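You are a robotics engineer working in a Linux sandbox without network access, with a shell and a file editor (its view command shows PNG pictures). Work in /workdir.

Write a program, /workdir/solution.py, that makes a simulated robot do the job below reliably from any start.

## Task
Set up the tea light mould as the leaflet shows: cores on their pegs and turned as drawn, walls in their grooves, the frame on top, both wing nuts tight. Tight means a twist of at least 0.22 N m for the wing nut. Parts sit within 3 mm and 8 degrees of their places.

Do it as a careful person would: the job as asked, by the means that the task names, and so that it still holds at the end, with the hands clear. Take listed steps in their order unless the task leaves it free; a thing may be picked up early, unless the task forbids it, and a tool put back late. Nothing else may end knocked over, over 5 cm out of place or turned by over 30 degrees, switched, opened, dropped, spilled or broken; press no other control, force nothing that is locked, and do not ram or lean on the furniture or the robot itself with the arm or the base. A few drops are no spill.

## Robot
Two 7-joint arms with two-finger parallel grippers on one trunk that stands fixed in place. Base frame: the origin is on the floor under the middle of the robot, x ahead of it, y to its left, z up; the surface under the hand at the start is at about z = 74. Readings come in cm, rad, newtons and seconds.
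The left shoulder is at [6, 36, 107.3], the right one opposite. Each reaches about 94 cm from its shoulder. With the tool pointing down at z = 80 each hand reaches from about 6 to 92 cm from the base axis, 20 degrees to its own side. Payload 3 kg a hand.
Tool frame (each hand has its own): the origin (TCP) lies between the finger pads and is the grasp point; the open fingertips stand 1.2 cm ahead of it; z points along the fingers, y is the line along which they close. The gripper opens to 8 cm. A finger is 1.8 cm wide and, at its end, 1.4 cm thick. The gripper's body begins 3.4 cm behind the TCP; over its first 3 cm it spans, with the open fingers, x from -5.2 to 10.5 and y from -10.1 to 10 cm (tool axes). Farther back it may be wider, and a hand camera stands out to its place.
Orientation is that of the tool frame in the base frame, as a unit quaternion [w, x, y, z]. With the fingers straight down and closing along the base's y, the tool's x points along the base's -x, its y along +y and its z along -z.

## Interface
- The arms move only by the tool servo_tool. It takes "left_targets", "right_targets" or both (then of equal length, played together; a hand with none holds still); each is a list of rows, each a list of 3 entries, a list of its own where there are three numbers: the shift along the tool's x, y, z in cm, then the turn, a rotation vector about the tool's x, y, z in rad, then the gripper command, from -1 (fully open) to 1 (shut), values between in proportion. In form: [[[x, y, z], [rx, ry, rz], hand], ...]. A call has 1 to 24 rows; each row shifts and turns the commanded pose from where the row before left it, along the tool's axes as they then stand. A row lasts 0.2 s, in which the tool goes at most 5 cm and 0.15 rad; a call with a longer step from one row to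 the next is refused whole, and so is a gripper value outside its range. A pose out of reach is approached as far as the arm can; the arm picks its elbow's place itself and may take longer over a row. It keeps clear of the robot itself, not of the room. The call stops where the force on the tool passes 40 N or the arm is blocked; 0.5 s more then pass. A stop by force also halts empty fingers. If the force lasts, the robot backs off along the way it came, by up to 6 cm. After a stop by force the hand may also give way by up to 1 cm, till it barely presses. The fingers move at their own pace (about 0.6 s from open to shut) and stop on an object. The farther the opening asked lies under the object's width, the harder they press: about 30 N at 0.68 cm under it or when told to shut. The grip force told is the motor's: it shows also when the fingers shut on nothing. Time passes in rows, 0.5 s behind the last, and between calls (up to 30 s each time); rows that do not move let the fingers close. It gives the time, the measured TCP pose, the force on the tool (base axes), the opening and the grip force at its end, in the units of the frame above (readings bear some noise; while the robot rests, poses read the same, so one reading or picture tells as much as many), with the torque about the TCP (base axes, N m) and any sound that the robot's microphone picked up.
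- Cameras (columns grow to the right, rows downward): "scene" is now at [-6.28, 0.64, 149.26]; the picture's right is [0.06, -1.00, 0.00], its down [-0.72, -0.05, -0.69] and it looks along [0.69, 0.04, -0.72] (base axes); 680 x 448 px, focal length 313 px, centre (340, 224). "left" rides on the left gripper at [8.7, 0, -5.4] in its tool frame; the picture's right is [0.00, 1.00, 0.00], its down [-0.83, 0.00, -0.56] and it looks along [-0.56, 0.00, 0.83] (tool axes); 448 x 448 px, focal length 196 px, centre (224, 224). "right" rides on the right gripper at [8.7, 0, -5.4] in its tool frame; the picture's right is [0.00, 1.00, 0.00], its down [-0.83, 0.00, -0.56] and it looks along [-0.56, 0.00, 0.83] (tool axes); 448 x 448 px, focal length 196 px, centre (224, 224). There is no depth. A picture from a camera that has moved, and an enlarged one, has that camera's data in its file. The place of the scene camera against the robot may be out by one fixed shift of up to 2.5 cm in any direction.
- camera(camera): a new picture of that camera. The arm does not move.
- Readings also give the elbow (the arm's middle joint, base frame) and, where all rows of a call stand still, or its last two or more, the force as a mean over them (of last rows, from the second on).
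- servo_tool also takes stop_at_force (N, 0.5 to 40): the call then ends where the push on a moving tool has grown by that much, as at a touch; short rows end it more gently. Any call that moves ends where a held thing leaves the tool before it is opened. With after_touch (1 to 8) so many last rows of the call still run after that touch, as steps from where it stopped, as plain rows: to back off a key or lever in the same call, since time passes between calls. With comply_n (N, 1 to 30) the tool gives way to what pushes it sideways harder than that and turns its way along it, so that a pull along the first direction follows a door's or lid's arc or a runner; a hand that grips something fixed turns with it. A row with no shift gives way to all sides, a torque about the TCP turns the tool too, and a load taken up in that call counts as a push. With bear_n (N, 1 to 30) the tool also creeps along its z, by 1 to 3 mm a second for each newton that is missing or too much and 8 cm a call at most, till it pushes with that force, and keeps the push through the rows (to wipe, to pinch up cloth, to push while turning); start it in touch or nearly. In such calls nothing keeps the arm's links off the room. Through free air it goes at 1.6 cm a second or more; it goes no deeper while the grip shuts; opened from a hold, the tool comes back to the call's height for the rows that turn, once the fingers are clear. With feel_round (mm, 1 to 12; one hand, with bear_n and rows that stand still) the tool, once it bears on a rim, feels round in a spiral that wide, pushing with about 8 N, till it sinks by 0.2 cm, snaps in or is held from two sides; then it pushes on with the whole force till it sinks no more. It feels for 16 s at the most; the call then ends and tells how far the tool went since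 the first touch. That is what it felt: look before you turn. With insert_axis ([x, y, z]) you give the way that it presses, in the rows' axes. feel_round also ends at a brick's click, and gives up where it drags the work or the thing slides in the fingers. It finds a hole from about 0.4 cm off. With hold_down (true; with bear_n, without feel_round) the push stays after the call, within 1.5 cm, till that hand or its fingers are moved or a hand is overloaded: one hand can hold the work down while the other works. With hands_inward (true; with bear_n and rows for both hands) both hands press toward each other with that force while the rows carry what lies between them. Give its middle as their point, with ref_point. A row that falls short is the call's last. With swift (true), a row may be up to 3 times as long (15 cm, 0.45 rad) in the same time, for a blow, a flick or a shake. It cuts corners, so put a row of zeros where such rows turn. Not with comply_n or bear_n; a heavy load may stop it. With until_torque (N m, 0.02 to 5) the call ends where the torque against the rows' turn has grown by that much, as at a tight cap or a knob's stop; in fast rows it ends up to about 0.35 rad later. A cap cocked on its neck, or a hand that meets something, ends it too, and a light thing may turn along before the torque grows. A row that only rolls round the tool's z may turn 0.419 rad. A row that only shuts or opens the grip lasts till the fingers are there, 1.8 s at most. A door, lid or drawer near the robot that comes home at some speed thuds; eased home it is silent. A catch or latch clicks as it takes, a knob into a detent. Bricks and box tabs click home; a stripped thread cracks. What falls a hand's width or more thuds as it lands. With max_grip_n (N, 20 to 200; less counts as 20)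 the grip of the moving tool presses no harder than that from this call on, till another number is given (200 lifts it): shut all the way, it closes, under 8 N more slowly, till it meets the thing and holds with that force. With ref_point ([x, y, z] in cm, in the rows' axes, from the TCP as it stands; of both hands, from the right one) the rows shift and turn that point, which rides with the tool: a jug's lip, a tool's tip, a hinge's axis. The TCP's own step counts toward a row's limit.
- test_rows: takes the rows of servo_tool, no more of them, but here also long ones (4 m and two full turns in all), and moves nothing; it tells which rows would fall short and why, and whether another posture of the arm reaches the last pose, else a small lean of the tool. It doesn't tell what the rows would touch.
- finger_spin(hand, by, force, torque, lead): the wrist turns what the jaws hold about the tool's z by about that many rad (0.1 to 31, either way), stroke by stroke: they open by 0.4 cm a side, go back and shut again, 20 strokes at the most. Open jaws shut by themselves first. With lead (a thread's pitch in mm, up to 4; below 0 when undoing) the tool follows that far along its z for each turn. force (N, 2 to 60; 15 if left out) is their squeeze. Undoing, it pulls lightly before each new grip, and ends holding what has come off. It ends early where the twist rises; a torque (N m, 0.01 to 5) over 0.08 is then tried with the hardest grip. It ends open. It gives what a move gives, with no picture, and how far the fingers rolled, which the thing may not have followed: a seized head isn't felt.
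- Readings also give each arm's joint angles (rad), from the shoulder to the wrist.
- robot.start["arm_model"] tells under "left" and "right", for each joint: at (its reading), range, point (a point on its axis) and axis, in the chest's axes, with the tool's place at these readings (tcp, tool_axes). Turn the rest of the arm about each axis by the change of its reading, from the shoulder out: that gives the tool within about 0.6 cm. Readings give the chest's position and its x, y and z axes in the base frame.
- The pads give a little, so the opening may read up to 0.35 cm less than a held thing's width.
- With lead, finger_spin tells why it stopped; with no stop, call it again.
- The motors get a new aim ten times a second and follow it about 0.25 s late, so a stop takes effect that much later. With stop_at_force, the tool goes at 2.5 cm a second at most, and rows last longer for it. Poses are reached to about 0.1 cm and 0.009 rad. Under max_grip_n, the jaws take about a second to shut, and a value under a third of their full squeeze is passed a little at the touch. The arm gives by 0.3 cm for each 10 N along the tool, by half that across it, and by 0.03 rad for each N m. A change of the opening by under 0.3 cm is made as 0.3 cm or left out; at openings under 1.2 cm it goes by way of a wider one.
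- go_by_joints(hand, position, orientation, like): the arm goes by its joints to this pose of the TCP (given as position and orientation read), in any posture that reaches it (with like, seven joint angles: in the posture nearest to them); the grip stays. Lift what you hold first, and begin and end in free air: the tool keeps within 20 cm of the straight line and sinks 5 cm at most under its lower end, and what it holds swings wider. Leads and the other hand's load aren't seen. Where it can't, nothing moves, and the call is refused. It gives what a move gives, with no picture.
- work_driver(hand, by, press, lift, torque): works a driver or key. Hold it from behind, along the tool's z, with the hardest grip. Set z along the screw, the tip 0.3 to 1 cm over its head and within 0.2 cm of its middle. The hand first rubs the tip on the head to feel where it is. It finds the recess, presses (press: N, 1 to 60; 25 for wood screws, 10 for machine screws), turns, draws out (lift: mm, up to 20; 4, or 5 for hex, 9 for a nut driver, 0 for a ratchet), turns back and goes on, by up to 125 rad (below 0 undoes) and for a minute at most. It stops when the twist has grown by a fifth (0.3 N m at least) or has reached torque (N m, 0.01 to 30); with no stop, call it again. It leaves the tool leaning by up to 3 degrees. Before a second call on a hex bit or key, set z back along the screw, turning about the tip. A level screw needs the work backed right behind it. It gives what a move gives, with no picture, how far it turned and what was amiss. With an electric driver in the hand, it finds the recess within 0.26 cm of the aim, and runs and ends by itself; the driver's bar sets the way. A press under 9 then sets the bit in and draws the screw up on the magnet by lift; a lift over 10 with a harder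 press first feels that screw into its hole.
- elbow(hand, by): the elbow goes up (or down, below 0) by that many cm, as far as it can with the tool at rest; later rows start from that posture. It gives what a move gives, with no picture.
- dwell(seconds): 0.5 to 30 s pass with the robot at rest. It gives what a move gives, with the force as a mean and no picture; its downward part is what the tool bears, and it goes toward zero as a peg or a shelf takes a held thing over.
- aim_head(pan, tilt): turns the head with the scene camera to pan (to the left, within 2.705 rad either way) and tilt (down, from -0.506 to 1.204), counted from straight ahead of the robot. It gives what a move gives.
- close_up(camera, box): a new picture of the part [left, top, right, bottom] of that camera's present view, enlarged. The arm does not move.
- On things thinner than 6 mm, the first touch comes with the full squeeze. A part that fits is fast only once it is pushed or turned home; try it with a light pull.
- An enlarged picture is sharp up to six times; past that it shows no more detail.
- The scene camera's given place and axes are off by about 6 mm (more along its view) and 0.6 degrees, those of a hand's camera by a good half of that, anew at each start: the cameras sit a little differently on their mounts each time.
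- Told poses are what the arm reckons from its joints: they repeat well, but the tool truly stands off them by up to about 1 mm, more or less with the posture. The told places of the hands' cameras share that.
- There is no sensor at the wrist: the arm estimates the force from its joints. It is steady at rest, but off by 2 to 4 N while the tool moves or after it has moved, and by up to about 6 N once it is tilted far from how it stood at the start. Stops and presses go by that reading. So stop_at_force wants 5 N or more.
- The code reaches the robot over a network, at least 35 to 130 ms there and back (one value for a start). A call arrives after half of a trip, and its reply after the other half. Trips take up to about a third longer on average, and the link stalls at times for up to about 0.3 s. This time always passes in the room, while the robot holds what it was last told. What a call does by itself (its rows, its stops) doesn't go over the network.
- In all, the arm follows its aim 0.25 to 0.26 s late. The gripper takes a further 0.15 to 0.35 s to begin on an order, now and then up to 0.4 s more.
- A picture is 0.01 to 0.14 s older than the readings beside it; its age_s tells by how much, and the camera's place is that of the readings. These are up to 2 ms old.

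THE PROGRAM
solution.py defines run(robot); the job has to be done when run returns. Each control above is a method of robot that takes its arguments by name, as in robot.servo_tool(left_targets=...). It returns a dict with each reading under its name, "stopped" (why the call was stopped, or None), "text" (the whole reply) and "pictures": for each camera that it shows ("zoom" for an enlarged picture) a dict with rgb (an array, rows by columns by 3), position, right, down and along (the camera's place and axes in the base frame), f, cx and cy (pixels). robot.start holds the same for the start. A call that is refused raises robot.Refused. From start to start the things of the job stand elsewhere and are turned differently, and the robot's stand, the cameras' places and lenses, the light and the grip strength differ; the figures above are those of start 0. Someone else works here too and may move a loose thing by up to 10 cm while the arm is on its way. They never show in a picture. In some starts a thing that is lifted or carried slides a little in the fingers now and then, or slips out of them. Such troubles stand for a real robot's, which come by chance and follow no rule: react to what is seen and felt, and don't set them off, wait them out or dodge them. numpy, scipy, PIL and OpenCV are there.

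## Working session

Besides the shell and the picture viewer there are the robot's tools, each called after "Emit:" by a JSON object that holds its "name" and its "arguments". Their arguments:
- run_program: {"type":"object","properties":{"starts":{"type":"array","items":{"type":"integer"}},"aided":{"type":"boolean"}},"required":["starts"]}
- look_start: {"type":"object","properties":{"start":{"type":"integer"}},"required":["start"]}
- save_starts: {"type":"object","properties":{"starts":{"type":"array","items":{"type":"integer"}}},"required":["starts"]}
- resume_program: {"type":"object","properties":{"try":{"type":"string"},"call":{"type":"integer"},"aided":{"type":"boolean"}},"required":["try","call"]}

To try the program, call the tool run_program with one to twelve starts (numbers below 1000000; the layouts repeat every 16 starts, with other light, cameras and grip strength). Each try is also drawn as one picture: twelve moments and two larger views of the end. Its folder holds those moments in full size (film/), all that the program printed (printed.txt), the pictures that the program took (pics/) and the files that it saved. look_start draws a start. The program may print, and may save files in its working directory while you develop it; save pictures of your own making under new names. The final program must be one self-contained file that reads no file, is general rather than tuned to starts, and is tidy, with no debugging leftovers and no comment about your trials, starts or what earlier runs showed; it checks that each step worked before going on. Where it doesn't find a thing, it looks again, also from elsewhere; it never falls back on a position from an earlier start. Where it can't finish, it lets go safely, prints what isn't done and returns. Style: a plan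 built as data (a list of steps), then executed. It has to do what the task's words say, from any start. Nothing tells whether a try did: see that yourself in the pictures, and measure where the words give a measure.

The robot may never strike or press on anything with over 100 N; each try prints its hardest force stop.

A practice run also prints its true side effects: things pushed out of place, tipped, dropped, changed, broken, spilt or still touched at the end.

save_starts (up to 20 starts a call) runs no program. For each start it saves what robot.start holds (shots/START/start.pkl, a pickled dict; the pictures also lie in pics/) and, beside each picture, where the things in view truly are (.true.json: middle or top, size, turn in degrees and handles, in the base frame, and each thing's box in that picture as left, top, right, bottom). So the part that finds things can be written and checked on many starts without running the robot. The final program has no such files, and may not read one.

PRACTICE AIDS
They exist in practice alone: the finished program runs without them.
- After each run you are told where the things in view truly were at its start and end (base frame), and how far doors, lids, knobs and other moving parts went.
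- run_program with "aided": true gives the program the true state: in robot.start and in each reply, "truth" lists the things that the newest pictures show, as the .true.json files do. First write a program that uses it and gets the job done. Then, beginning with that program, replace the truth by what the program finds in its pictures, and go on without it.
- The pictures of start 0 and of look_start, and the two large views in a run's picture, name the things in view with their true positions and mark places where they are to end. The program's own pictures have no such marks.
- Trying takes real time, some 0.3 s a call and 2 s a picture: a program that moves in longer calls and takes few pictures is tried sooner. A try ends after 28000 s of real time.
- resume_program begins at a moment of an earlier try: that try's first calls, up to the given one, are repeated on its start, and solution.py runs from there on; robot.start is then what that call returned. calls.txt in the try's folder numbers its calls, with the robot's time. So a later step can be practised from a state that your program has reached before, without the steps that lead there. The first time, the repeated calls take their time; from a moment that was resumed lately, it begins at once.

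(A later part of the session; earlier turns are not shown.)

Emit:
{"name": "run_program", "arguments": {"starts": [16,18,19,20,21,22,23,24,25,26,28,29], "aided": true}}

```text
start 16: the program ran to its end; ended at 1694 s after 589 calls; force stops 0; side effects: none; picture: runs/034_start16/film.png
truly, at the start (base frame, cm): mould base middle [76.6, 14.8, 78.8], turned -89.0 degrees; star core middle [56.2, -14.4, 76.1], turned -103.0 degrees; heart core middle [65.1, 6.3, 76.1], turned 27.0 degrees; hexagon core middle [47.6, -16.0, 76.1], turned -161.0 degrees; grooved wall middle [72.4, 41.7, 77.0], turned 21.0 degrees; grooved wall middle [72.8, -30.7, 77.0], turned -60.0 degrees; cross wall middle [51.8, 5.0, 76.8], turned -179.0 degrees; cross wall middle [51.0, 45.6, 76.8], turned 55.0 degrees; cross wall middle [68.8, -0.5, 76.8], turned 19.0 degrees; cross wall middle [71.7, -6.7, 76.8], turned -91.0 degrees; clamp frame middle [55.7, 16.1, 75.3], turned -5.0 degrees; wing nut middle [45.7, 35.8, 75.5], turned -167.0 degrees; wing nut middle [60.6, -20.1, 75.5], turned 19.0 degrees; work board middle [63.3, 10.0, 74.4], turned -89.0 degrees
truly, at the end (base frame, cm): mould base middle [76.6, 14.8, 78.8], turned -89.0 degrees; star core middle [56.7, 30.7, 76.1], turned -72.0 degrees; heart core middle [65.1, 6.3, 76.1], turned 27.0 degrees; hexagon core middle [47.6, -16.0, 76.1], turned -161.0 degrees; grooved wall middle [72.4, 41.7, 77.0], turned 21.0 degrees; grooved wall middle [72.8, -30.7, 77.0], turned -60.0 degrees; cross wall middle [51.8, 5.0, 76.8], turned -179.0 degrees; cross wall middle [51.0, 45.6, 76.8], turned 55.0 degrees; cross wall middle [68.8, -0.5, 76.8], turned 19.0 degrees; cross wall middle [71.7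, -6.7, 76.8], turned -91.0 degrees; clamp frame middle [55.7, 16.1, 75.3], turned -5.0 degrees; wing nut middle [45.7, 35.8, 75.5], turned -167.0 degrees; wing nut middle [53.5, -26.8, 75.5], turned 50.0 degrees
Trouble: the star core slipped out of the fingers.
Trouble: the socket of the star core cannot be made out.
Trouble: the socket of the star core cannot be made out.
Trouble: the socket of the star core cannot be made out.
Trouble: the socket of the star core cannot be made out.
Trouble: the socket of the star core cannot be made out.
Trouble: the socket of the star core cannot be made out.
Trouble: the star core slipped out of the fingers.
Trouble: the socket of the star core cannot be made out.
Trouble: the socket of the star core cannot be made out.
Trouble: the socket of the star core cannot be made out.
Trouble: the socket of the star core cannot be made out.
Trouble: the socket of the star core cannot be made out.
Not done: star core on its peg; heart core on its peg; hexagon core on its peg; back wall in its groove; front wall in its groove; second cross wall in its grooves; third cross wall in its grooves; first cross wall in its grooves; fourth cross wall in its grooves; frame on top; first wing nut on its stud; second wing nut on its stud; both wing nuts tight.

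start 18: the program ran to its end; ended at 1628 s after 1046 calls; force stops 0; side effects: none; picture: runs/034_start18/film.png
truly, at the start (base frame, cm): mould base middle [51.6, 0.8, 78.8], turned -89.0 degrees; star core middle [38.9, -34.3, 76.1], turned 137.0 degrees; heart core middle [56.4, 40.6, 76.1], turned 89.0 degrees; hexagon core middle [45.3, -36.9, 76.1], turned 8.0 degrees; grooved wall middle [64.5, 15.3, 77.0], turned -55.0 degrees; grooved wall middle [59.0, -40.1, 77.0], turned 105.0 degrees; cross wall middle [30.8, 20.8, 74.5], turned -157.0 degrees; cross wall middle [61.6, 35.6, 76.8], turned -150.0 degrees; cross wall middle [61.8, -20.5, 76.8], turned 144.0 degrees; cross wall middle [66.5, -10.6, 76.8], turned 144.0 degrees; clamp frame middle [39.8, 0.6, 75.3], turned -89.0 degrees; wing nut middle [44.5, 25.0, 75.5], turned -64.0 degrees; wing nut middle [50.1, -41.8, 74.6], turned -44.0 degrees; work board middle [51.6, 0.8, 74.4], turned -89.0 degrees; mould leaflet middle [84.5, -10.5, 87.3], turned -85.0 degrees
truly, at the end (base frame, cm): mould base middle [51.7, 0.7, 78.8], turned -90.0 degrees; star core middle [51.8, 6.7, 77.7], turned -90.0 degrees; heart core middle [51.7, 0.6, 77.7], turned -90.0 degrees; hexagon core middle [51.7, -5.3, 77.7], turned -90.0 degrees; grooved wall middle [54.8, 0.7, 78.1], turned 90.0 degrees; grooved wall middle [48.6, 0.7, 78.1], turned -90.0 degrees; cross wall middle [51.7, -8.3, 78.4], turned -90.0 degrees; cross wall middle [51.7, 9.7, 78.4], turned 90.0 degrees; cross wall middle [51.7, -2.3, 78.4], turned 90.0 degrees; cross wall middle [51.7, 3.7, 78.4], turned -90.0 degrees; clamp frame middle [51.6, 0.7, 80.9], turned -90.0 degrees; wing nut middle [51.7,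 12.6, 82.4], turned -8.0 degrees; wing nut middle [51.6, -11.2, 82.4], turned -44.0 degrees
Trouble: the grooved wall is not in its place.
The mould is set up.

start 19: the program ran to its end; ended at 2042 s after 1234 calls; force stops 0; side effects: none; picture: runs/034_start19/film.png
truly, at the start (base frame, cm): mould base middle [54.8, 3.0, 78.8], turned -90.0 degrees; star core middle [65.2, -0.7, 76.1], turned -21.0 degrees; heart core middle [66.1, 20.1, 76.1], turned -89.0 degrees; hexagon core middle [42.6, -21.6, 76.1], turned 159.0 degrees; grooved wall middle [49.0, 41.9, 77.0], turned 144.0 degrees; grooved wall middle [56.5, -37.1, 77.0], turned 19.0 degrees; cross wall middle [61.0, 37.6, 76.8], turned -149.0 degrees; cross wall middle [58.1, 21.5, 76.8], turned 105.0 degrees; cross wall middle [49.6, -15.2, 76.8], turned -35.0 degrees; cross wall middle [70.0, -6.1, 76.8], turned -88.0 degrees; clamp frame middle [43.0, 2.9, 75.3], turned -90.0 degrees; wing nut middle [66.0, 29.6, 75.5], turned 1.0 degrees; wing nut middle [57.9, -17.5, 75.5], turned -121.0 degrees; work board middle [54.8, 3.0, 74.4], turned -90.0 degrees; mould leaflet middle [91.9, 9.4, 87.3], turned -100.0 degrees
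truly, at the end (base frame, cm): mould base middle [54.8, 3.0, 78.8], turned -90.0 degrees; star core middle [55.0, 9.0, 77.7], turned -90.0 degrees; heart core middle [54.8, 3.0, 77.7], turned -90.0 degrees; hexagon core middle [54.8, -3.0, 77.7], turned -90.0 degrees; grooved wall middle [51.7, 3.0, 78.1], turned -90.0 degrees; grooved wall middle [57.9, 3.0, 78.1], turned 90.0 degrees; cross wall middle [54.8, -6.0, 78.4], turned -90.0 degrees; cross wall middle [54.9, 12.0, 78.4], turned -90.0 degrees; cross wall middle [54.9, 6.0, 78.4], turned 90.0 degrees; cross wall middle [54.8, 0.0, 78.4], turned 90.0 degrees; clamp frame middle [54.8, 3.0, 80.9], turned -90.0 degrees; wing nut middle [54.7, -8.9, 82.4], turned -5.0 degrees; wing nut middle [54.9, 14.9, 82.4], turned -24.0 degrees
Trouble: the star core slipped out of the fingers.
Trouble: the grooved wall is not in its place.
Trouble: the grooved wall is not in its place.
Trouble: the grooved wall is not in its place.
Trouble: the cross wall slipped out of the fingers.
The mould is set up.

start 20: the program ran to its end; ended at 1755 s after 1035 calls; force stops 1, the hardest at 40 N; side effects: none; picture: runs/034_start20/film.png
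truly, at the start (base frame, cm): mould base middle [60.3, 8.6, 78.8], turned -88.0 degrees; star core middle [69.1, -29.5, 76.1], turned 158.0 degrees; heart core middle [76.4, 16.1, 76.1], turned -68.0 degrees; hexagon core middle [41.5, -7.2, 75.3], turned 91.0 degrees; grooved wall middle [67.3, 27.5, 77.0], turned 173.0 degrees; grooved wall middle [47.0, -27.5, 77.0], turned -92.0 degrees; cross wall middle [55.2, 34.0, 76.8], turned -16.0 degrees; cross wall middle [68.7, 18.5, 76.8], turned -143.0 degrees; cross wall middle [80.0, -15.0, 76.5], turned -114.0 degrees; cross wall middle [58.9, -17.2, 76.8], turned -170.0 degrees; clamp frame middle [48.5, 8.2, 75.3], turned -88.0 degrees; wing nut middle [68.3, 9.7, 75.5], turned 58.0 degrees; wing nut middle [63.3, -14.5, 75.5], turned 4.0 degrees; work board middle [60.3, 8.6, 74.4], turned -88.0 degrees
truly, at the end (base frame, cm): mould base middle [60.3, 8.8, 78.8], turned -88.0 degrees; star core middle [60.3, 14.8, 77.7], turned -88.0 degrees; heart core middle [60.3, 8.8, 77.7], turned -88.0 degrees; hexagon core middle [60.6, 2.8, 77.7], turned -88.0 degrees; grooved wall middle [63.4, 8.9, 78.1], turned 92.0 degrees; grooved wall middle [57.2, 8.6, 78.1], turned -88.0 degrees; cross wall middle [60.0, 17.8, 78.4], turned 92.0 degrees; cross wall middle [60.3, 11.8, 78.4], turned -88.0 degrees; cross wall middle [60.6, -0.3, 78.4], turned -87.0 degrees; cross wall middle [60.4, 5.8, 78.4], turned 92.0 degrees; clamp frame middle [60.3, 8.8, 80.9], turned -88.0 degrees; wing nut middle [68.3, 9.7, 75.5], turned 58.0 degrees; wing nut middle [59.9, 20.6, 83.0], turned -118.0 degrees
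Trouble: the wing nut cannot be taken as it lies.
Trouble: the wing nut cannot be taken as it lies.
Trouble: the wing nut cannot be taken as it lies.
Trouble: the wing nut cannot be taken as it lies.
Trouble: the wing nut cannot be taken as it lies.
Trouble: the wing nut cannot be taken as it lies.
Trouble: the wing nut cannot be taken as it lies.
Trouble: the wing nut cannot be taken as it lies.
Trouble: the wing nut cannot be taken as it lies.
Trouble: the wing nut cannot be taken as it lies.
Trouble: the wing nut cannot be taken as it lies.
Trouble: the wing nut cannot be taken as it lies.
Trouble: the wing nut cannot be taken as it lies.
Not done: second wing nut on its stud; both wing nuts tight.

start 21: the program ran to its end; ended at 1409 s after 844 calls; force stops 0; side effects: none; picture: runs/034_start21/film.png
truly, at the start (base frame, cm): mould base middle [65.6, 0.0, 78.8], turned -90.0 degrees; star core middle [77.1, -7.8, 76.1], turned -111.0 degrees; heart core middle [74.6, 8.0, 76.1], turned 1.0 degrees; hexagon core middle [69.0, -37.9, 76.1], turned 145.0 degrees; grooved wall middle [66.0, 39.1, 77.0], turned -32.0 degrees; grooved wall middle [53.7, -31.9, 77.0], turned 87.0 degrees; cross wall middle [69.1, 21.9, 76.8], turned -108.0 degrees; cross wall middle [56.1, 21.0, 76.8], turned 119.0 degrees; cross wall middle [76.0, -19.9, 76.8], turned -46.0 degrees; cross wall middle [64.3, -27.7, 76.8], turned 27.0 degrees; clamp frame middle [53.8, 0.0, 75.3], turned -90.0 degrees; wing nut middle [48.6, 22.0, 75.5], turned -52.0 degrees; wing nut middle [69.5, -28.3, 75.5], turned -117.0 degrees; work board middle [65.6, 0.0, 74.4], turned -90.0 degrees
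truly, at the end (base frame, cm): mould base middle [65.6, 0.0, 78.8], turned -90.0 degrees; star core middle [65.8, 6.0, 77.7], turned -91.0 degrees; heart core middle [65.6, 0.0, 77.7], turned -91.0 degrees; hexagon core middle [65.6, -5.9, 77.7], turned -90.0 degrees; grooved wall middle [62.5, 0.0, 78.1], turned -91.0 degrees; grooved wall middle [68.7, 0.0, 78.1], turned 90.0 degrees; cross wall middle [65.5, -9.0, 78.4], turned 90.0 degrees; cross wall middle [65.6, -3.0, 78.4], turned 90.0 degrees; cross wall middle [65.6, 3.0, 78.4], turned 90.0 degrees; cross wall middle [65.7, 9.0, 78.4], turned -90.0 degrees; clamp frame middle [65.6, 0.0, 80.9], turned -90.0 degrees; wing nut middle [65.7, 11.9, 82.4], turned -168.0 degrees; wing nut middle [65.5, -11.9, 82.4], turned -45.0 degrees
Trouble: the hexagon core slipped out of the fingers.
The mould is set up.

start 22: the program ran to its end; ended at 1520 s after 945 calls; force stops 0; side effects: none; picture: runs/034_start22/film.png
truly, at the start (base frame, cm): mould base middle [48.3, 3.3, 78.8], turned -89.0 degrees; star core middle [63.9, 1.6, 76.1], turned -6.0 degrees; heart core middle [57.8, 25.8, 76.1], turned -61.0 degrees; hexagon core middle [27.3, -6.9, 75.3], turned 85.0 degrees; grooved wall middle [49.8, 34.9, 77.0], turned 1.0 degrees; grooved wall middle [55.9, -27.1, 77.0], turned 172.0 degrees; cross wall middle [46.4, 40.5, 76.8], turned 109.0 degrees; cross wall middle [34.7, 38.1, 76.8], turned -48.0 degrees; cross wall middle [38.4, -31.2, 76.8], turned -69.0 degrees; cross wall middle [28.8, -14.2, 74.5], turned 6.0 degrees; clamp frame middle [36.5, 3.1, 75.3], turned -89.0 degrees; wing nut middle [61.1, 19.6, 75.5], turned -102.0 degrees; wing nut middle [59.8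, 10.7, 75.5], turned 125.0 degrees; mould leaflet middle [78.9, 1.9, 87.3], turned -90.0 degrees; work board middle [48.3, 3.3, 74.4], turned -89.0 degrees
truly, at the end (base frame, cm): mould base middle [48.2, 3.3, 78.8], turned -90.0 degrees; star core middle [48.4, 9.3, 77.7], turned -90.0 degrees; heart core middle [48.2, 3.2, 77.7], turned -90.0 degrees; hexagon core middle [48.2, -2.7, 77.7], turned -90.0 degrees; grooved wall middle [45.1, 3.3, 78.1], turned -90.0 degrees; grooved wall middle [51.3, 3.2, 78.1], turned 90.0 degrees; cross wall middle [48.2, 6.3, 78.4], turned -91.0 degrees; cross wall middle [48.2, 12.3, 78.4], turned -91.0 degrees; cross wall middle [48.2, 0.3, 78.4], turned 89.0 degrees; cross wall middle [48.2, -5.8, 78.4], turned -90.0 degrees; clamp frame middle [48.1, 3.3, 80.9], turned -90.0 degrees; wing nut middle [48.1, -8.6, 82.4], turned -71.0 degrees; wing nut middle [48.2, 15.2, 82.4], turned 164.0 degrees
Trouble: the grooved wall is not in its place.
Trouble: the wing nut is not where it was.
Trouble: the wing nut sits askew in the fingers.
The mould is set up.

start 23: the program ran to its end; ended at 1478 s after 927 calls; force stops 0; side effects: none; picture: runs/034_start23/film.png
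truly, at the start (base frame, cm): mould base middle [56.2, 4.9, 78.8], turned -92.0 degrees; star core middle [38.9, -14.7, 76.1], turned -155.0 degrees; heart core middle [64.4, 44.1, 76.1], turned 151.0 degrees; hexagon core middle [64.0, -14.0, 76.1], turned 128.0 degrees; grooved wall middle [64.3, 30.8, 77.0], turned -162.0 degrees; grooved wall middle [59.1, -25.0, 77.0], turned 15.0 degrees; cross wall middle [72.1, 4.6, 76.8], turned -120.0 degrees; cross wall middle [64.5, 21.4, 76.8], turned -6.0 degrees; cross wall middle [72.1, -11.3, 76.8], turned -64.0 degrees; cross wall middle [75.0, -4.2, 74.9], turned 179.0 degrees; clamp frame middle [44.4, 5.2, 75.3], turned -92.0 degrees; wing nut middle [72.9, 14.3, 75.5], turned -99.0 degrees; wing nut middle [42.6, -29.1, 75.5], turned -85.0 degrees; work board middle [56.2, 4.9, 74.4], turned -92.0 degrees; mould leaflet middle [91.9, 12.1, 87.3], turned -103.0 degrees
truly, at the end (base frame, cm): mould base middle [56.1, 4.9, 78.8], turned -92.0 degrees; star core middle [56.5, 10.9, 77.7], turned -92.0 degrees; heart core middle [56.1, 4.9, 77.7], turned -92.0 degrees; hexagon core middle [55.9, -1.1, 77.7], turned 88.0 degrees; grooved wall middle [59.2, 4.8, 78.1], turned 88.0 degrees; grooved wall middle [53.0, 5.0, 78.1], turned -92.0 degrees; cross wall middle [56.0, 1.9, 78.4], turned -92.0 degrees; cross wall middle [56.2, 7.9, 78.4], turned 87.0 degrees; cross wall middle [56.4, 13.9, 78.4], turned -93.0 degrees; cross wall middle [55.8, -4.1, 78.4], turned 87.0 degrees; clamp frame middle [56.1, 4.9, 80.9], turned -92.0 degrees; wing nut middle [55.6, -7.0, 82.4], turned -158.0 degrees; wing nut middle [56.5, 16.8, 82.4], turned -104.0 degrees
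Trouble: the wing nut slipped out of the fingers.
The mould is set up.

start 24: the program ran to its end; ended at 1307 s after 835 calls; force stops 0; side effects: none; picture: runs/034_start24/film.png
truly, at the start (base frame, cm): mould base middle [52.9, 4.3, 78.8], turned -93.0 degrees; star core middle [34.1, -11.8, 75.9], turned 153.0 degrees; heart core middle [51.8, 23.9, 76.1], turned -133.0 degrees; hexagon core middle [56.1, -33.5, 76.1], turned -129.0 degrees; grooved wall middle [63.4, 17.8, 77.0], turned -85.0 degrees; grooved wall middle [48.0, -27.9, 77.0], turned -79.0 degrees; cross wall middle [61.0, 31.1, 76.8], turned 71.0 degrees; cross wall middle [53.2, 41.9, 76.8], turned -151.0 degrees; cross wall middle [58.4, -16.7, 76.8], turned -14.0 degrees; cross wall middle [35.8, -21.6, 76.8], turned 24.0 degrees; clamp frame middle [41.1, 5.0, 75.3], turned -93.0 degrees; wing nut middle [39.2, 38.4, 75.5], turned -40.0 degrees; wing nut middle [67.1, -1.5, 75.5], turned -85.0 degrees; work board middle [52.9, 4.3, 74.4], turned -93.0 degrees
truly, at the end (base frame, cm): mould base middle [52.8, 4.4, 78.8], turned -94.0 degrees; star core middle [53.4, 10.4, 77.7], turned -94.0 degrees; heart core middle [52.9, 4.4, 77.7], turned -95.0 degrees; hexagon core middle [52.5, -1.6, 77.7], turned -94.0 degrees; grooved wall middle [49.7, 4.6, 78.1], turned -94.0 degrees; grooved wall middle [56.0, 4.2, 78.1], turned 86.0 degrees; cross wall middle [52.7, 1.4, 78.4], turned -94.0 degrees; cross wall middle [53.5, 13.4, 78.4], turned -94.0 degrees; cross wall middle [53.1, 7.4, 78.4], turned 86.0 degrees; cross wall middle [52.3, -4.6, 78.4], turned -94.0 degrees; clamp frame middle [52.8, 4.4, 80.9], turned -94.0 degrees; wing nut middle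 [52.0, -7.5, 82.4], turned 170.0 degrees; wing nut middle [53.6, 16.2, 82.4], turned -102.0 degrees
Trouble: the grooved wall is not in its place.
The mould is set up.

start 25: the program ran to its end; ended at 1276 s after 802 calls; force stops 0; side effects: none; picture: runs/034_start25/film.png
truly, at the start (base frame, cm): mould base middle [60.4, 8.0, 78.8], turned 63.0 degrees; star core middle [32.1, -9.5, 75.4], turned -87.0 degrees; heart core middle [37.7, 31.3, 76.1], turned -77.0 degrees; hexagon core middle [42.8, -30.0, 76.1], turned -78.0 degrees; grooved wall middle [43.3, 38.4, 77.0], turned 1.0 degrees; grooved wall middle [55.1, -21.6, 77.0], turned -13.0 degrees; cross wall middle [62.3, 40.8, 76.8], turned 177.0 degrees; cross wall middle [58.5, 34.0, 76.8], turned -117.0 degrees; cross wall middle [56.8, -31.1, 76.8], turned 60.0 degrees; cross wall middle [67.5, -8.5, 76.8], turned -88.0 degrees; clamp frame middle [39.9, 7.4, 75.3], turned -90.0 degrees; wing nut middle [45.3, 45.5, 75.5], turned -128.0 degrees; wing nut middle [48.0, -12.6, 75.5], turned -108.0 degrees; mould leaflet middle [83.8, 16.3, 87.3], turned -92.0 degrees; work board middle [51.7, 7.3, 74.4], turned -90.0 degrees
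truly, at the end (base frame, cm): mould base middle [60.5, 8.1, 78.8], turned 63.0 degrees; star core middle [57.7, 2.8, 77.7], turned 63.0 degrees; heart core middle [60.5, 8.1, 77.7], turned 63.0 degrees; hexagon core middle [63.3, 13.4, 77.7], turned 63.0 degrees; grooved wall middle [63.3, 6.6, 78.1], turned 63.0 degrees; grooved wall middle [57.8, 9.5, 78.1], turned -117.0 degrees; cross wall middle [56.5, 0.0, 78.4], turned -117.0 degrees; cross wall middle [61.9, 10.8, 78.4], turned 63.0 degrees; cross wall middle [64.6, 16.1, 78.4], turned -117.0 degrees; cross wall middle [59.2, 5.4, 78.4], turned -117.0 degrees; clamp frame middle [60.6, 8.1, 80.9], turned -117.0 degrees; wing nut middle [55.2, -2.5, 82.4], turned -112.0 degrees; wing nut middle [65.9, 18.7, 82.4], turned -102.0 degrees
Trouble: the wing nut slipped out of the fingers.
The mould is set up.

start 26: the program ran to its end; ended at 1473 s after 921 calls; force stops 0; side effects: none; picture: runs/034_start26/film.png
truly, at the start (base frame, cm): mould base middle [65.8, 17.2, 78.8], turned 113.0 degrees; star core middle [51.5, -6.7, 76.1], turned 166.0 degrees; heart core middle [42.6, 38.5, 76.1], turned 46.0 degrees; hexagon core middle [57.4, -17.9, 76.1], turned 85.0 degrees; grooved wall middle [57.2, 42.8, 77.0], turned 4.0 degrees; grooved wall middle [71.0, -24.0, 77.0], turned -120.0 degrees; cross wall middle [50.3, 50.0, 76.8], turned 124.0 degrees; cross wall middle [58.7, 49.4, 76.8], turned -146.0 degrees; cross wall middle [65.5, -3.4, 76.8], turned 178.0 degrees; cross wall middle [40.0, -19.5, 76.0], turned -10.0 degrees; clamp frame middle [43.6, 13.3, 75.3], turned -99.0 degrees; wing nut middle [42.0, 43.5, 75.5], turned -167.0 degrees; wing nut middle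 [58.0, -24.3, 75.5], turned 41.0 degrees; work board middle [57.3, 11.3, 74.4], turned -86.0 degrees
truly, at the end (base frame, cm): mould base middle [77.5, 22.5, 78.4], turned 119.0 degrees; star core middle [80.3, 17.2, 77.4], turned 119.0 degrees; heart core middle [77.4, 22.4, 77.4], turned 118.0 degrees; hexagon core middle [74.5, 27.7, 77.5], turned -61.0 degrees; grooved wall middle [74.4, 23.0, 78.3], turned -62.0 degrees; grooved wall middle [60.3, 11.6, 77.1], turned -1.0 degrees; cross wall middle [50.3, 50.0, 76.8], turned 124.0 degrees; cross wall middle [58.8, 49.4, 76.8], turned -146.0 degrees; cross wall middle [65.5, -3.4, 76.8], turned 178.0 degrees; cross wall middle [40.0, -19.5, 76.0], turned -10.0 degrees; clamp frame middle [43.6, 13.3, 75.3], turned -99.0 degrees; wing nut middle [41.8, 43.4, 75.5], turned -167.0 degrees; wing nut middle [57.9, -24.4, 75.5], turned 41.0 degrees
Trouble: the grooved wall is not in its place.
Trouble: a move of the right arm ended early: stopped in row 2 (right hand): the force on the tool changed by as much as was asked; the commanded pose now lies on the row's line, as far along as the tool got.
Trouble: the grooved wall is not where it was.
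Trouble: the grooved wall is not where it was.
Trouble: the mould base is not where it was.
Trouble: the mould base is not where it was.
Trouble: the mould base is not where it was.
Trouble: the grooved wall does not go into its place.
Trouble: the grooved wall is not where it was.
Trouble: the mould base is not where it was.
Trouble: a move of the left arm ended early: stopped in row 2 (left hand): the force on the tool changed by as much as was asked; the commanded pose now lies on the row's line, as far along as the tool got.
Trouble: the mould base is not where it was.
Trouble: the grooved wall is not where it was.
Not done: back wall in its groove; front wall in its groove; second cross wall in its grooves; third cross wall in its grooves; first cross wall in its grooves; fourth cross wall in its grooves; frame on top; first wing nut on its stud; second wing nut on its stud; both wing nuts tight.

start 28: the program ran to its end; ended at 1817 s after 1020 calls; force stops 0; side effects: none; picture: runs/034_start28/film.png
truly, at the start (base frame, cm): mould base middle [51.8, 10.8, 78.8], turned -86.0 degrees; star core middle [38.6, -13.1, 76.1], turned 5.0 degrees; heart core middle [49.0, 28.3, 76.1], turned 118.0 degrees; hexagon core middle [52.8, -31.3, 75.9], turned 43.0 degrees; grooved wall middle [44.5, 42.2, 77.0], turned -177.0 degrees; grooved wall middle [59.5, -9.7, 77.0], turned 17.0 degrees; cross wall middle [61.2, 37.1, 76.8], turned -46.0 degrees; cross wall middle [61.1, 52.0, 76.8], turned 132.0 degrees; cross wall middle [67.6, 10.2, 76.8], turned 160.0 degrees; cross wall middle [62.2, 2.7, 76.8], turned 63.0 degrees; clamp frame middle [40.0, 10.1, 75.3], turned -86.0 degrees; wing nut middle [35.1, 36.4, 75.5], turned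 34.0 degrees; wing nut middle [63.5, -16.0, 75.5], turned -133.0 degrees; work board middle [51.8, 10.8, 74.4], turned -86.0 degrees; mould leaflet middle [87.2, 18.0, 87.3], turned -86.0 degrees
truly, at the end (base frame, cm): mould base middle [51.6, 10.8, 78.8], turned -86.0 degrees; star core middle [51.4, 16.8, 77.7], turned -86.0 degrees; heart core middle [51.7, 10.8, 77.7], turned -86.0 degrees; hexagon core middle [52.0, 4.8, 77.7], turned 94.0 degrees; grooved wall middle [48.5, 10.6, 78.1], turned 94.0 degrees; grooved wall middle [57.7, 11.2, 76.6], turned 94.0 degrees; cross wall middle [61.2, 37.1, 76.8], turned -46.0 degrees; cross wall middle [61.1, 52.0, 76.8], turned 132.0 degrees; cross wall middle [50.4, 31.7, 76.8], turned 31.0 degrees; cross wall middle [52.6, 43.9, 76.8], turned 0.0 degrees; clamp frame middle [40.0, 10.1, 75.3], turned -86.0 degrees; wing nut middle [35.1, 36.4, 75.5], turned 34.0 degrees; wing nut middle [63.5, -16.0, 75.5], turned -133.0 degrees
Trouble: the grooved wall is not in its place.
Trouble: the grooved wall is not in its place.
Trouble: the grooved wall cannot be taken as it lies.
Trouble: the grooved wall cannot be taken as it lies.
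Trouble: the grooved wall cannot be taken as it lies.
Trouble: the grooved wall cannot be taken as it lies.
Trouble: the grooved wall cannot be taken as it lies.
Trouble: the grooved wall cannot be taken as it lies.
Trouble: the grooved wall cannot be taken as it lies.
Trouble: the grooved wall cannot be taken as it lies.
Trouble: the grooved wall cannot be taken as it lies.
Trouble: the grooved wall cannot be taken as it lies.
Trouble: the grooved wall cannot be taken as it lies.
Trouble: the grooved wall cannot be taken as it lies.
Not done: back wall in its groove; second cross wall in its grooves; third cross wall in its grooves; first cross wall in its grooves; fourth cross wall in its grooves; frame on top; first wing nut on its stud; second wing nut on its stud; both wing nuts tight.

start 29: the program ran to its end; ended at 1401 s after 852 calls; force stops 0; side effects: none; picture: runs/034_start29/film.png
truly, at the start (base frame, cm): mould base middle [53.7, -3.1, 78.8], turned -82.0 degrees; star core middle [50.7, -38.1, 76.1], turned 69.0 degrees; heart core middle [33.6, 29.2, 76.1], turned -10.0 degrees; hexagon core middle [63.2, -26.2, 76.1], turned 0.0 degrees; grooved wall middle [47.3, 36.6, 77.0], turned -32.0 degrees; grooved wall middle [43.9, -40.3, 77.0], turned -78.0 degrees; cross wall middle [64.3, 20.9, 76.8], turned 14.0 degrees; cross wall middle [53.8, 18.2, 76.8], turned -149.0 degrees; cross wall middle [65.7, -12.8, 76.8], turned 43.0 degrees; cross wall middle [56.8, -27.7, 76.8], turned -69.0 degrees; clamp frame middle [37.4, 5.2, 75.3], turned -97.0 degrees; wing nut middle [47.8, 21.8, 75.5], turned -115.0 degrees; wing nut middle [66.4, -21.6, 75.5], turned 176.0 degrees; work board middle [50.1, 0.2, 74.4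], turned -90.0 degrees
truly, at the end (base frame, cm): mould base middle [53.9, -3.3, 78.8], turned -82.0 degrees; star core middle [53.2, 2.7, 77.7], turned -82.0 degrees; heart core middle [53.9, -3.3, 77.7], turned -83.0 degrees; hexagon core middle [54.7, -9.2, 77.7], turned 98.0 degrees; grooved wall middle [56.9, -2.8, 78.1], turned 98.0 degrees; grooved wall middle [50.8, -3.7, 78.1], turned -82.0 degrees; cross wall middle [52.6, 5.7, 78.4], turned 98.0 degrees; cross wall middle [53.4, -0.3, 78.4], turned -82.0 degrees; cross wall middle [55.1, -12.1, 78.4], turned -82.0 degrees; cross wall middle [54.3, -6.2, 78.4], turned 98.0 degrees; clamp frame middle [53.8, -3.3, 80.9], turned -82.0 degrees; wing nut middle [52.3, 8.5, 82.4], turned -27.0 degrees; wing nut middle [55.5, -15.1, 82.4], turned 150.0 degrees
Trouble: the wing nut is not where it was.
The mould is set up.
```

```bash
cd /workdir; for s in 18 19 22 24 26 28; do echo "== $s"; grep -B9 "grooved wall is not in its place" runs/034_start$s/log.txt | grep -E "insert|check|TROUBLE|STOP|SOUND|move" | cut -c1-170; done
```

```text
== 18
 632 insert 0 0 left 0.37 [-0.4, -1.2, -0.1]
 644 insert 0 0.1 left 0.14 [-1.5, -0.7, 0.1]
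 652   check back wall in i e0.84 [-0.   -0.3   0.25] 0.60 BAD o039_fit_grooved.jpg
 657   check back wall in i e0.88 [-0.06 -0.34  0.27] 0.67 BAD o040_fit_grooved.jpg
 657 TROUBLE the grooved wall is not in its place @ catch_up inspect call 269
== 19
 919 insert 0 0 left 1.15 [0.4, -0.2, -1.4]
 931   check back wall in i e0.87 [-0.01  0.02  0.01] 0.04  
 931   check front wall in  e0.90 [0.   0.12 0.25] 0.52 BAD o062_fit_grooved.jpg
 936   check front wall in  e0.91 [-0.03  0.1   0.3 ] 0.59 BAD o063_fit_grooved.jpg
 936 TROUBLE the grooved wall is not in its place @ catch_up inspect call 415
1165 insert 0 0 left 0.17 [-1.2, 0.7, 1.5]
1181   check back wall in i e0.91 [ 0.01  0.06 -0.04] 0.09  
1181   check front wall in  e0.83 [-0.02  0.24  0.17] 0.50 BAD o080_fit_grooved.jpg
1189   check front wall in  e0.92 [0.   0.27 0.25] 0.61 BAD o081_fit_grooved.jpg
1189 TROUBLE the grooved wall is not in its place @ catch_up inspect call 522
1330 insert 0 0 left 0.15 [-0.3, 0.1, 0.9]
1339   check back wall in i e0.90 [-0.02  0.04 -0.06] 0.11  
1339   check front wall in  e0.71 [-0.09  0.12  0.1 ] 0.37 BAD o093_fit_grooved.jpg
1345   check front wall in  e0.88 [-0.03  0.36  0.2 ] 0.61 BAD o094_fit_grooved.jpg
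1345 TROUBLE the grooved wall is not in its place @ catch_up inspect call 594
== 22
 644   move grooved wall right cost 1.2 w1.17 tilt 0>1 home grasp [0.03 0.08 4.68]
 664 insert 0 0 left 0.12 [0.0, 0.5, 1.2]
 682   check back wall in i e0.87 [-0.01 -0.26  0.25] 0.58 BAD o041_fit_grooved.jpg
 691   check back wall in i e0.80 [ 0.08 -0.22 -0.04] 0.43 BAD o042_fit_grooved.jpg
 691 TROUBLE the grooved wall is not in its place @ catch_up inspect call 284
== 24
 630   move grooved wall left cost 0.2 w1.16 tilt 0>1 home grasp [ 5.95 -0.03 -0.28]
 647 insert 0 0 left -0.03 [0.7, 4.1, 5.7]
 659   check back wall in i e0.77 [-0.05 -0.17  0.13] 0.47 BAD o048_fit_grooved.jpg
 666   check back wall in i e0.88 [-0.   -0.32  0.25] 0.66 BAD o049_fit_grooved.jpg
 666 TROUBLE the grooved wall is not in its place @ catch_up inspect call 303
== 26
 639   move grooved wall left cost 0.3 w1.15 tilt 0>0 home grasp [0.   0.04 4.8 ]
 657 insert 0 0 left 0.21 [-0.5, -0.5, -1.0]
 665   check back wall in i e0.91 [-0.08  0.24  0.25] 0.57 BAD o041_fit_grooved.jpg
 672   check back wall in i e0.89 [-0.07  0.23  0.27] 0.54 BAD o042_fit_grooved.jpg
 672 TROUBLE the grooved wall is not in its place @ catch_up inspect call 283
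== 28
 766 insert 0 0 left 0.18 [0.7, 0.8, 1.0]
 781   check back wall in i e0.90 [ 0.06  0.04 -0.05] 0.11  
 781   check front wall in  e0.86 [-0.01  0.18  0.22] 0.54 BAD o049_fit_grooved.jpg
 789   check front wall in  e0.84 [0.04 0.23 0.2 ] 0.51 BAD o050_fit_grooved.jpg
 789 TROUBLE the grooved wall is not in its place @ catch_up inspect call 321
1134 insert -0.1 0 left 4.28 [1.2, 0.5, 0.3]
1151 insert 0 0.2 left 1.14 [1.1, 2.1, 1.7]
1160   check back wall in i e0.44 [-0.12  0.08  0.18] 0.37 BAD o092_fit_grooved.jpg
1165   check back wall in i e0.36 [-0.09  0.12  0.14] 0.22 BAD o093_fit_grooved.jpg
1165 TROUBLE the grooved wall is not in its place @ catch_up inspect call 511
```

```bash
cd /workdir && cat cat_im.py; python3 cat_im.py 034_start18 1 o039 o040; cp /tmp/a.png /tmp/b.png; for s in 18 19 20 21 22 23 24 25 26 28 29; do echo "== $s"; grep -E "STEP|insert|check" runs/034_start$s/log.txt | awk '/STEP/{s=($0~/in its groove /)} s' | grep -v STEP | grep -vE "cross|core" | cut -c1-120; done
```

```text
import sys,glob
from PIL import Image
d=sys.argv[1]; sc=float(sys.argv[2])
ims=[Image.open(glob.glob('/workdir/runs/%s/%s*.jpg'%(d,f))[0]) for f in sys.argv[3:]]
tiles=[i.crop((x,0,x+448,448)) for i in ims for x in range(0,i.width,448)]
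n=min(len(tiles),4); rows=(len(tiles)+n-1)//n; s=int(448*sc)
o=Image.new('RGB',(n*s,rows*s))
for k,t in enumerate(tiles): o.paste(t.resize((s,s),Image.LANCZOS),((k%n)*s,(k//n)*s))
o.save('/tmp/a.png')
== 18
 632 insert 0 0 left 0.37 [-0.4, -1.2, -0.1]
 644 insert 0 0.1 left 0.14 [-1.5, -0.7, 0.1]
 652   check back wall in i e0.84 [-0.   -0.3   0.25] 0.60 BAD o039_fit_grooved.jpg
 657   check back wall in i e0.88 [-0.06 -0.34  0.27] 0.67 BAD o040_fit_grooved.jpg
 798 insert 0 0 left -0.00 [-2.7, -2.7, 9.3]
 809   check back wall in i e0.91 [ 0.03 -0.01 -0.04] 0.06  
 880 insert 0 0 left -0.05 [-1.6, 1.3, 4.5]
 896   check back wall in i e0.91 [ 0.02 -0.05 -0.01] 0.07  
 896   check front wall in  e0.89 [ 0.02 -0.02 -0.  ] 0.04  
== 19
 777 insert 0 0 left -0.13 [2.1, -0.6, 0.7]
 784   check back wall in i e0.88 [-0.03 -0.02  0.02] 0.07  
 845 insert 0 0 left 0.18 [-0.3, 0.7, -0.4]
 865   check back wall in i e0.90 [-0.01  0.05 -0.01] 0.06  
 865   check front wall in  e0.60 [-0.01  0.15  0.04] 0.17  
1165 insert 0 0 left 0.17 [-1.2, 0.7, 1.5]
1181   check back wall in i e0.91 [ 0.01  0.06 -0.04] 0.09  
1181   check front wall in  e0.83 [-0.02  0.24  0.17] 0.50 BAD o080_fit_grooved.jpg
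1189   check front wall in  e0.92 [0.   0.27 0.25] 0.61 BAD o081_fit_grooved.jpg
1280   check back wall in i e0.81 [-0.01 -0.    0.05] 0.07  
1330 insert 0 0 left 0.15 [-0.3, 0.1, 0.9]
1339   check back wall in i e0.90 [-0.02  0.04 -0.06] 0.11  
1339   check front wall in  e0.71 [-0.09  0.12  0.1 ] 0.37 BAD o093_fit_grooved.jpg
1345   check front wall in  e0.88 [-0.03  0.36  0.2 ] 0.61 BAD o094_fit_grooved.jpg
1408   check back wall in i e0.80 [-0.02  0.01  0.05] 0.07  
1453 insert 0 0 left -0.11 [-0.6, -0.8, 4.2]
1463   check back wall in i e0.88 [ 0.01  0.01 -0.03] 0.06  
1463   check front wall in  e0.81 [-0.01  0.03  0.01] 0.07  
== 20
 757 insert 0 0 left -0.01 [-3.7, 0.9, 10.2]
 766   check back wall in i e0.92 [ 0.02 -0.01  0.07] 0.10  
 824 insert 0 0 left -0.07 [-1.8, 1.9, 1.3]
 840   check back wall in i e0.89 [ 0.01 -0.05 -0.  ] 0.07  
 841   check front wall in  e0.87 [-0.03  0.01  0.  ] 0.06  
== 21
 741 insert 0 0 left 0.00 [-0.8, -0.6, 1.6]
 751   check back wall in i e0.87 [-0.01  0.03 -0.02] 0.05  
 804 insert 0 0 left -0.07 [1.0, -0.3, 0.7]
 813   check back wall in i e0.87 [-0.    0.05 -0.01] 0.06  
 814   check front wall in  e0.90 [0.   0.03 0.02] 0.05  
== 22
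 664 insert 0 0 left 0.12 [0.0, 0.5, 1.2]
 682   check back wall in i e0.87 [-0.01 -0.26  0.25] 0.58 BAD o041_fit_grooved.jpg
 691   check back wall in i e0.80 [ 0.08 -0.22 -0.04] 0.43 BAD o042_fit_grooved.jpg
 929 insert 0 0 left -0.08 [0.0, -2.7, 0.6]
 946   check back wall in i e0.88 [ 0.06  0.05 -0.11] 0.16  
 990 insert 0 0 left -0.02 [0.4, 0.7, 0.8]
1004   check back wall in i e0.88 [ 0.02  0.05 -0.03] 0.07  
1004   check front wall in  e0.80 [-0.   -0.01  0.05] 0.07  
== 23
 661 insert 0 0 left -0.01 [-1.1, -0.4, 10.0]
 671   check back wall in i e0.91 [-0.01  0.01  0.05] 0.07  
 733 insert 0 0 left -0.11 [-1.0, -0.8, 1.3]
 751   check back wall in i e0.91 [ 0.02 -0.06 -0.02] 0.08  
 751   check front wall in  e0.89 [-0.03 -0.01 -0.01] 0.05  
== 24
 591 insert 0 0 left 0.35 [-2.0, 1.0, -0.9]
 602 insert 0 0.1 left 0.09 [-0.6, 0.0, -1.7]
 610   check back wall in i e0.54 [ 0.04 -0.09  0.01] 0.14  o039_fit_grooved.jpg
 647 insert 0 0 left -0.03 [0.7, 4.1, 5.7]
 659   check back wall in i e0.77 [-0.05 -0.17  0.13] 0.47 BAD o048_fit_grooved.jpg
 666   check back wall in i e0.88 [-0.   -0.32  0.25] 0.66 BAD o049_fit_grooved.jpg
 766   check front wall in  e0.88 [-0.    0.04 -0.03] 0.06  
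 830 insert 0 0 left -0.13 [0.7, -2.2, 2.9]
 846   check front wall in  e0.90 [ 0.04  0.05 -0.07] 0.15  
 846   check back wall in i e0.89 [ 0.04  0.05 -0.02] 0.11  
== 25
 651 insert 0 0 left -0.07 [1.5, 2.3, 3.8]
 660   check back wall in i e0.89 [ 0.01 -0.02  0.02] 0.07  
 705 insert 0 0 left -0.08 [-0.5, -2.5, 4.6]
 717   check back wall in i e0.88 [ 0.04  0.03 -0.02] 0.08  
 717   check front wall in  e0.88 [ 0.02 -0.    0.  ] 0.05  
== 26
 657 insert 0 0 left 0.21 [-0.5, -0.5, -1.0]
 665   check back wall in i e0.91 [-0.08  0.24  0.25] 0.57 BAD o041_fit_grooved.jpg
 672   check back wall in i e0.89 [-0.07  0.23  0.27] 0.54 BAD o042_fit_grooved.jpg
 795 TROUBLE a move of the right arm ended early: stopped in row 2 (right hand): the force on the tool changed by as muc
1151 TROUBLE the mould base is not where it was @ bring shift insert sight track_base call 455
1325 insert 0 0 left 1.04 [-1.6, -1.7, -1.3]
1341 insert 0 0.1 left 1.14 [-0.7, 1.1, -0.5]
1354 insert 0 -0.1 left 1.14 [-1.1, -0.7, -1.3]
1367 insert -0.2 0 left 1.11 [0.3, -1.3, -0.6]
1378 insert 0 0.2 left 1.06 [-0.4, -0.3, -0.5]
1386 TROUBLE the mould base is not where it was @ bring shift insert sight track_base call 543
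1545 insert 0 0 left 1.00 [-0.5, -1.1, 1.3]
1578 insert 0 0.1 left 0.99 [-1.7, -0.9, 0.7]
1589 TROUBLE the mould base is not where it was @ bring shift insert sight track_base call 615
1711 insert 0 0 left 1.22 [-3.1, -1.3, 0.0]
1723 insert 0 0.1 left 1.19 [-4.4, -2.4, 0.3]
1735 insert 0 -0.1 left 1.16 [-1.5, 0.1, -0.9]
1746 insert -0.2 0 left 1.21 [-1.0, -0.2, -0.8]
1760 insert 0 0.2 left 1.05 [-1.5, 1.6, -1.2]
1772 insert 0 -0.2 left 1.10 [-2.1, 0.3, -1.3]
1773 TROUBLE the grooved wall does not go into its place @ bring shift insert call 707
1959 TROUBLE the mould base is not where it was @ bring shift insert sight track_base call 798
2053 TROUBLE a move of the left arm ended early: stopped in row 2 (left hand): the force on the tool changed by as much 
== 28
 697 insert 0 0 left -0.07 [-0.1, 0.2, 5.3]
 715   check back wall in i e0.90 [ 0.05  0.01 -0.05] 0.10  
 766 insert 0 0 left 0.18 [0.7, 0.8, 1.0]
 781   check back wall in i e0.90 [ 0.06  0.04 -0.05] 0.11  
 781   check front wall in  e0.86 [-0.01  0.18  0.22] 0.54 BAD o049_fit_grooved.jpg
 789   check front wall in  e0.84 [0.04 0.23 0.2 ] 0.51 BAD o050_fit_grooved.jpg
 883   check back wall in i e0.83 [-0.04 -0.05  0.11] 0.16  
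 966 insert 0 0 left -0.00 [3.1, 2.2, 1.2]
 984   check back wall in i e0.88 [0.03 0.04 0.05] 0.13  
 984   check front wall in  e0.64 [-0.04  0.05  0.05] 0.10  
1528   check front wall in  e0.82 [ 0.02  0.03 -0.02] 0.06  
1614   check front wall in  e0.83 [ 0.01  0.04 -0.02] 0.08  
1718   check front wall in  e0.83 [ 0.01  0.05 -0.03] 0.09  
1809   check front wall in  e0.82 [-0.01  0.04  0.02] 0.07  
1895   check front wall in  e0.80 [-0.01  0.04  0.05] 0.11  
1978   check front wall in  e0.80 [-0.03  0.02  0.09] 0.15  
2059   check front wall in  e0.80 [-0.    0.07  0.02] 0.08  
2141   check front wall in  e0.82 [-0.    0.04  0.03] 0.05  
2224   check front wall in  e0.82 [ 0.    0.04 -0.07] 0.11  
2298   check front wall in  e0.80 [-0.03  0.02  0.05] 0.13  
2369   check front wall in  e0.81 [-0.04  0.03  0.08] 0.13  
== 29
 682 insert 0 0 left -0.18 [-2.2, 1.5, 2.4]
 692   check back wall in i e0.89 [ 0.03 -0.01  0.05] 0.10  
 748 insert 0 0 left -0.13 [0.8, 2.7, 4.3]
 762   check back wall in i e0.89 [ 0.03 -0.04 -0.01] 0.07  
 762   check front wall in  e0.90 [ 0.04 -0.05  0.  ] 0.07  
```

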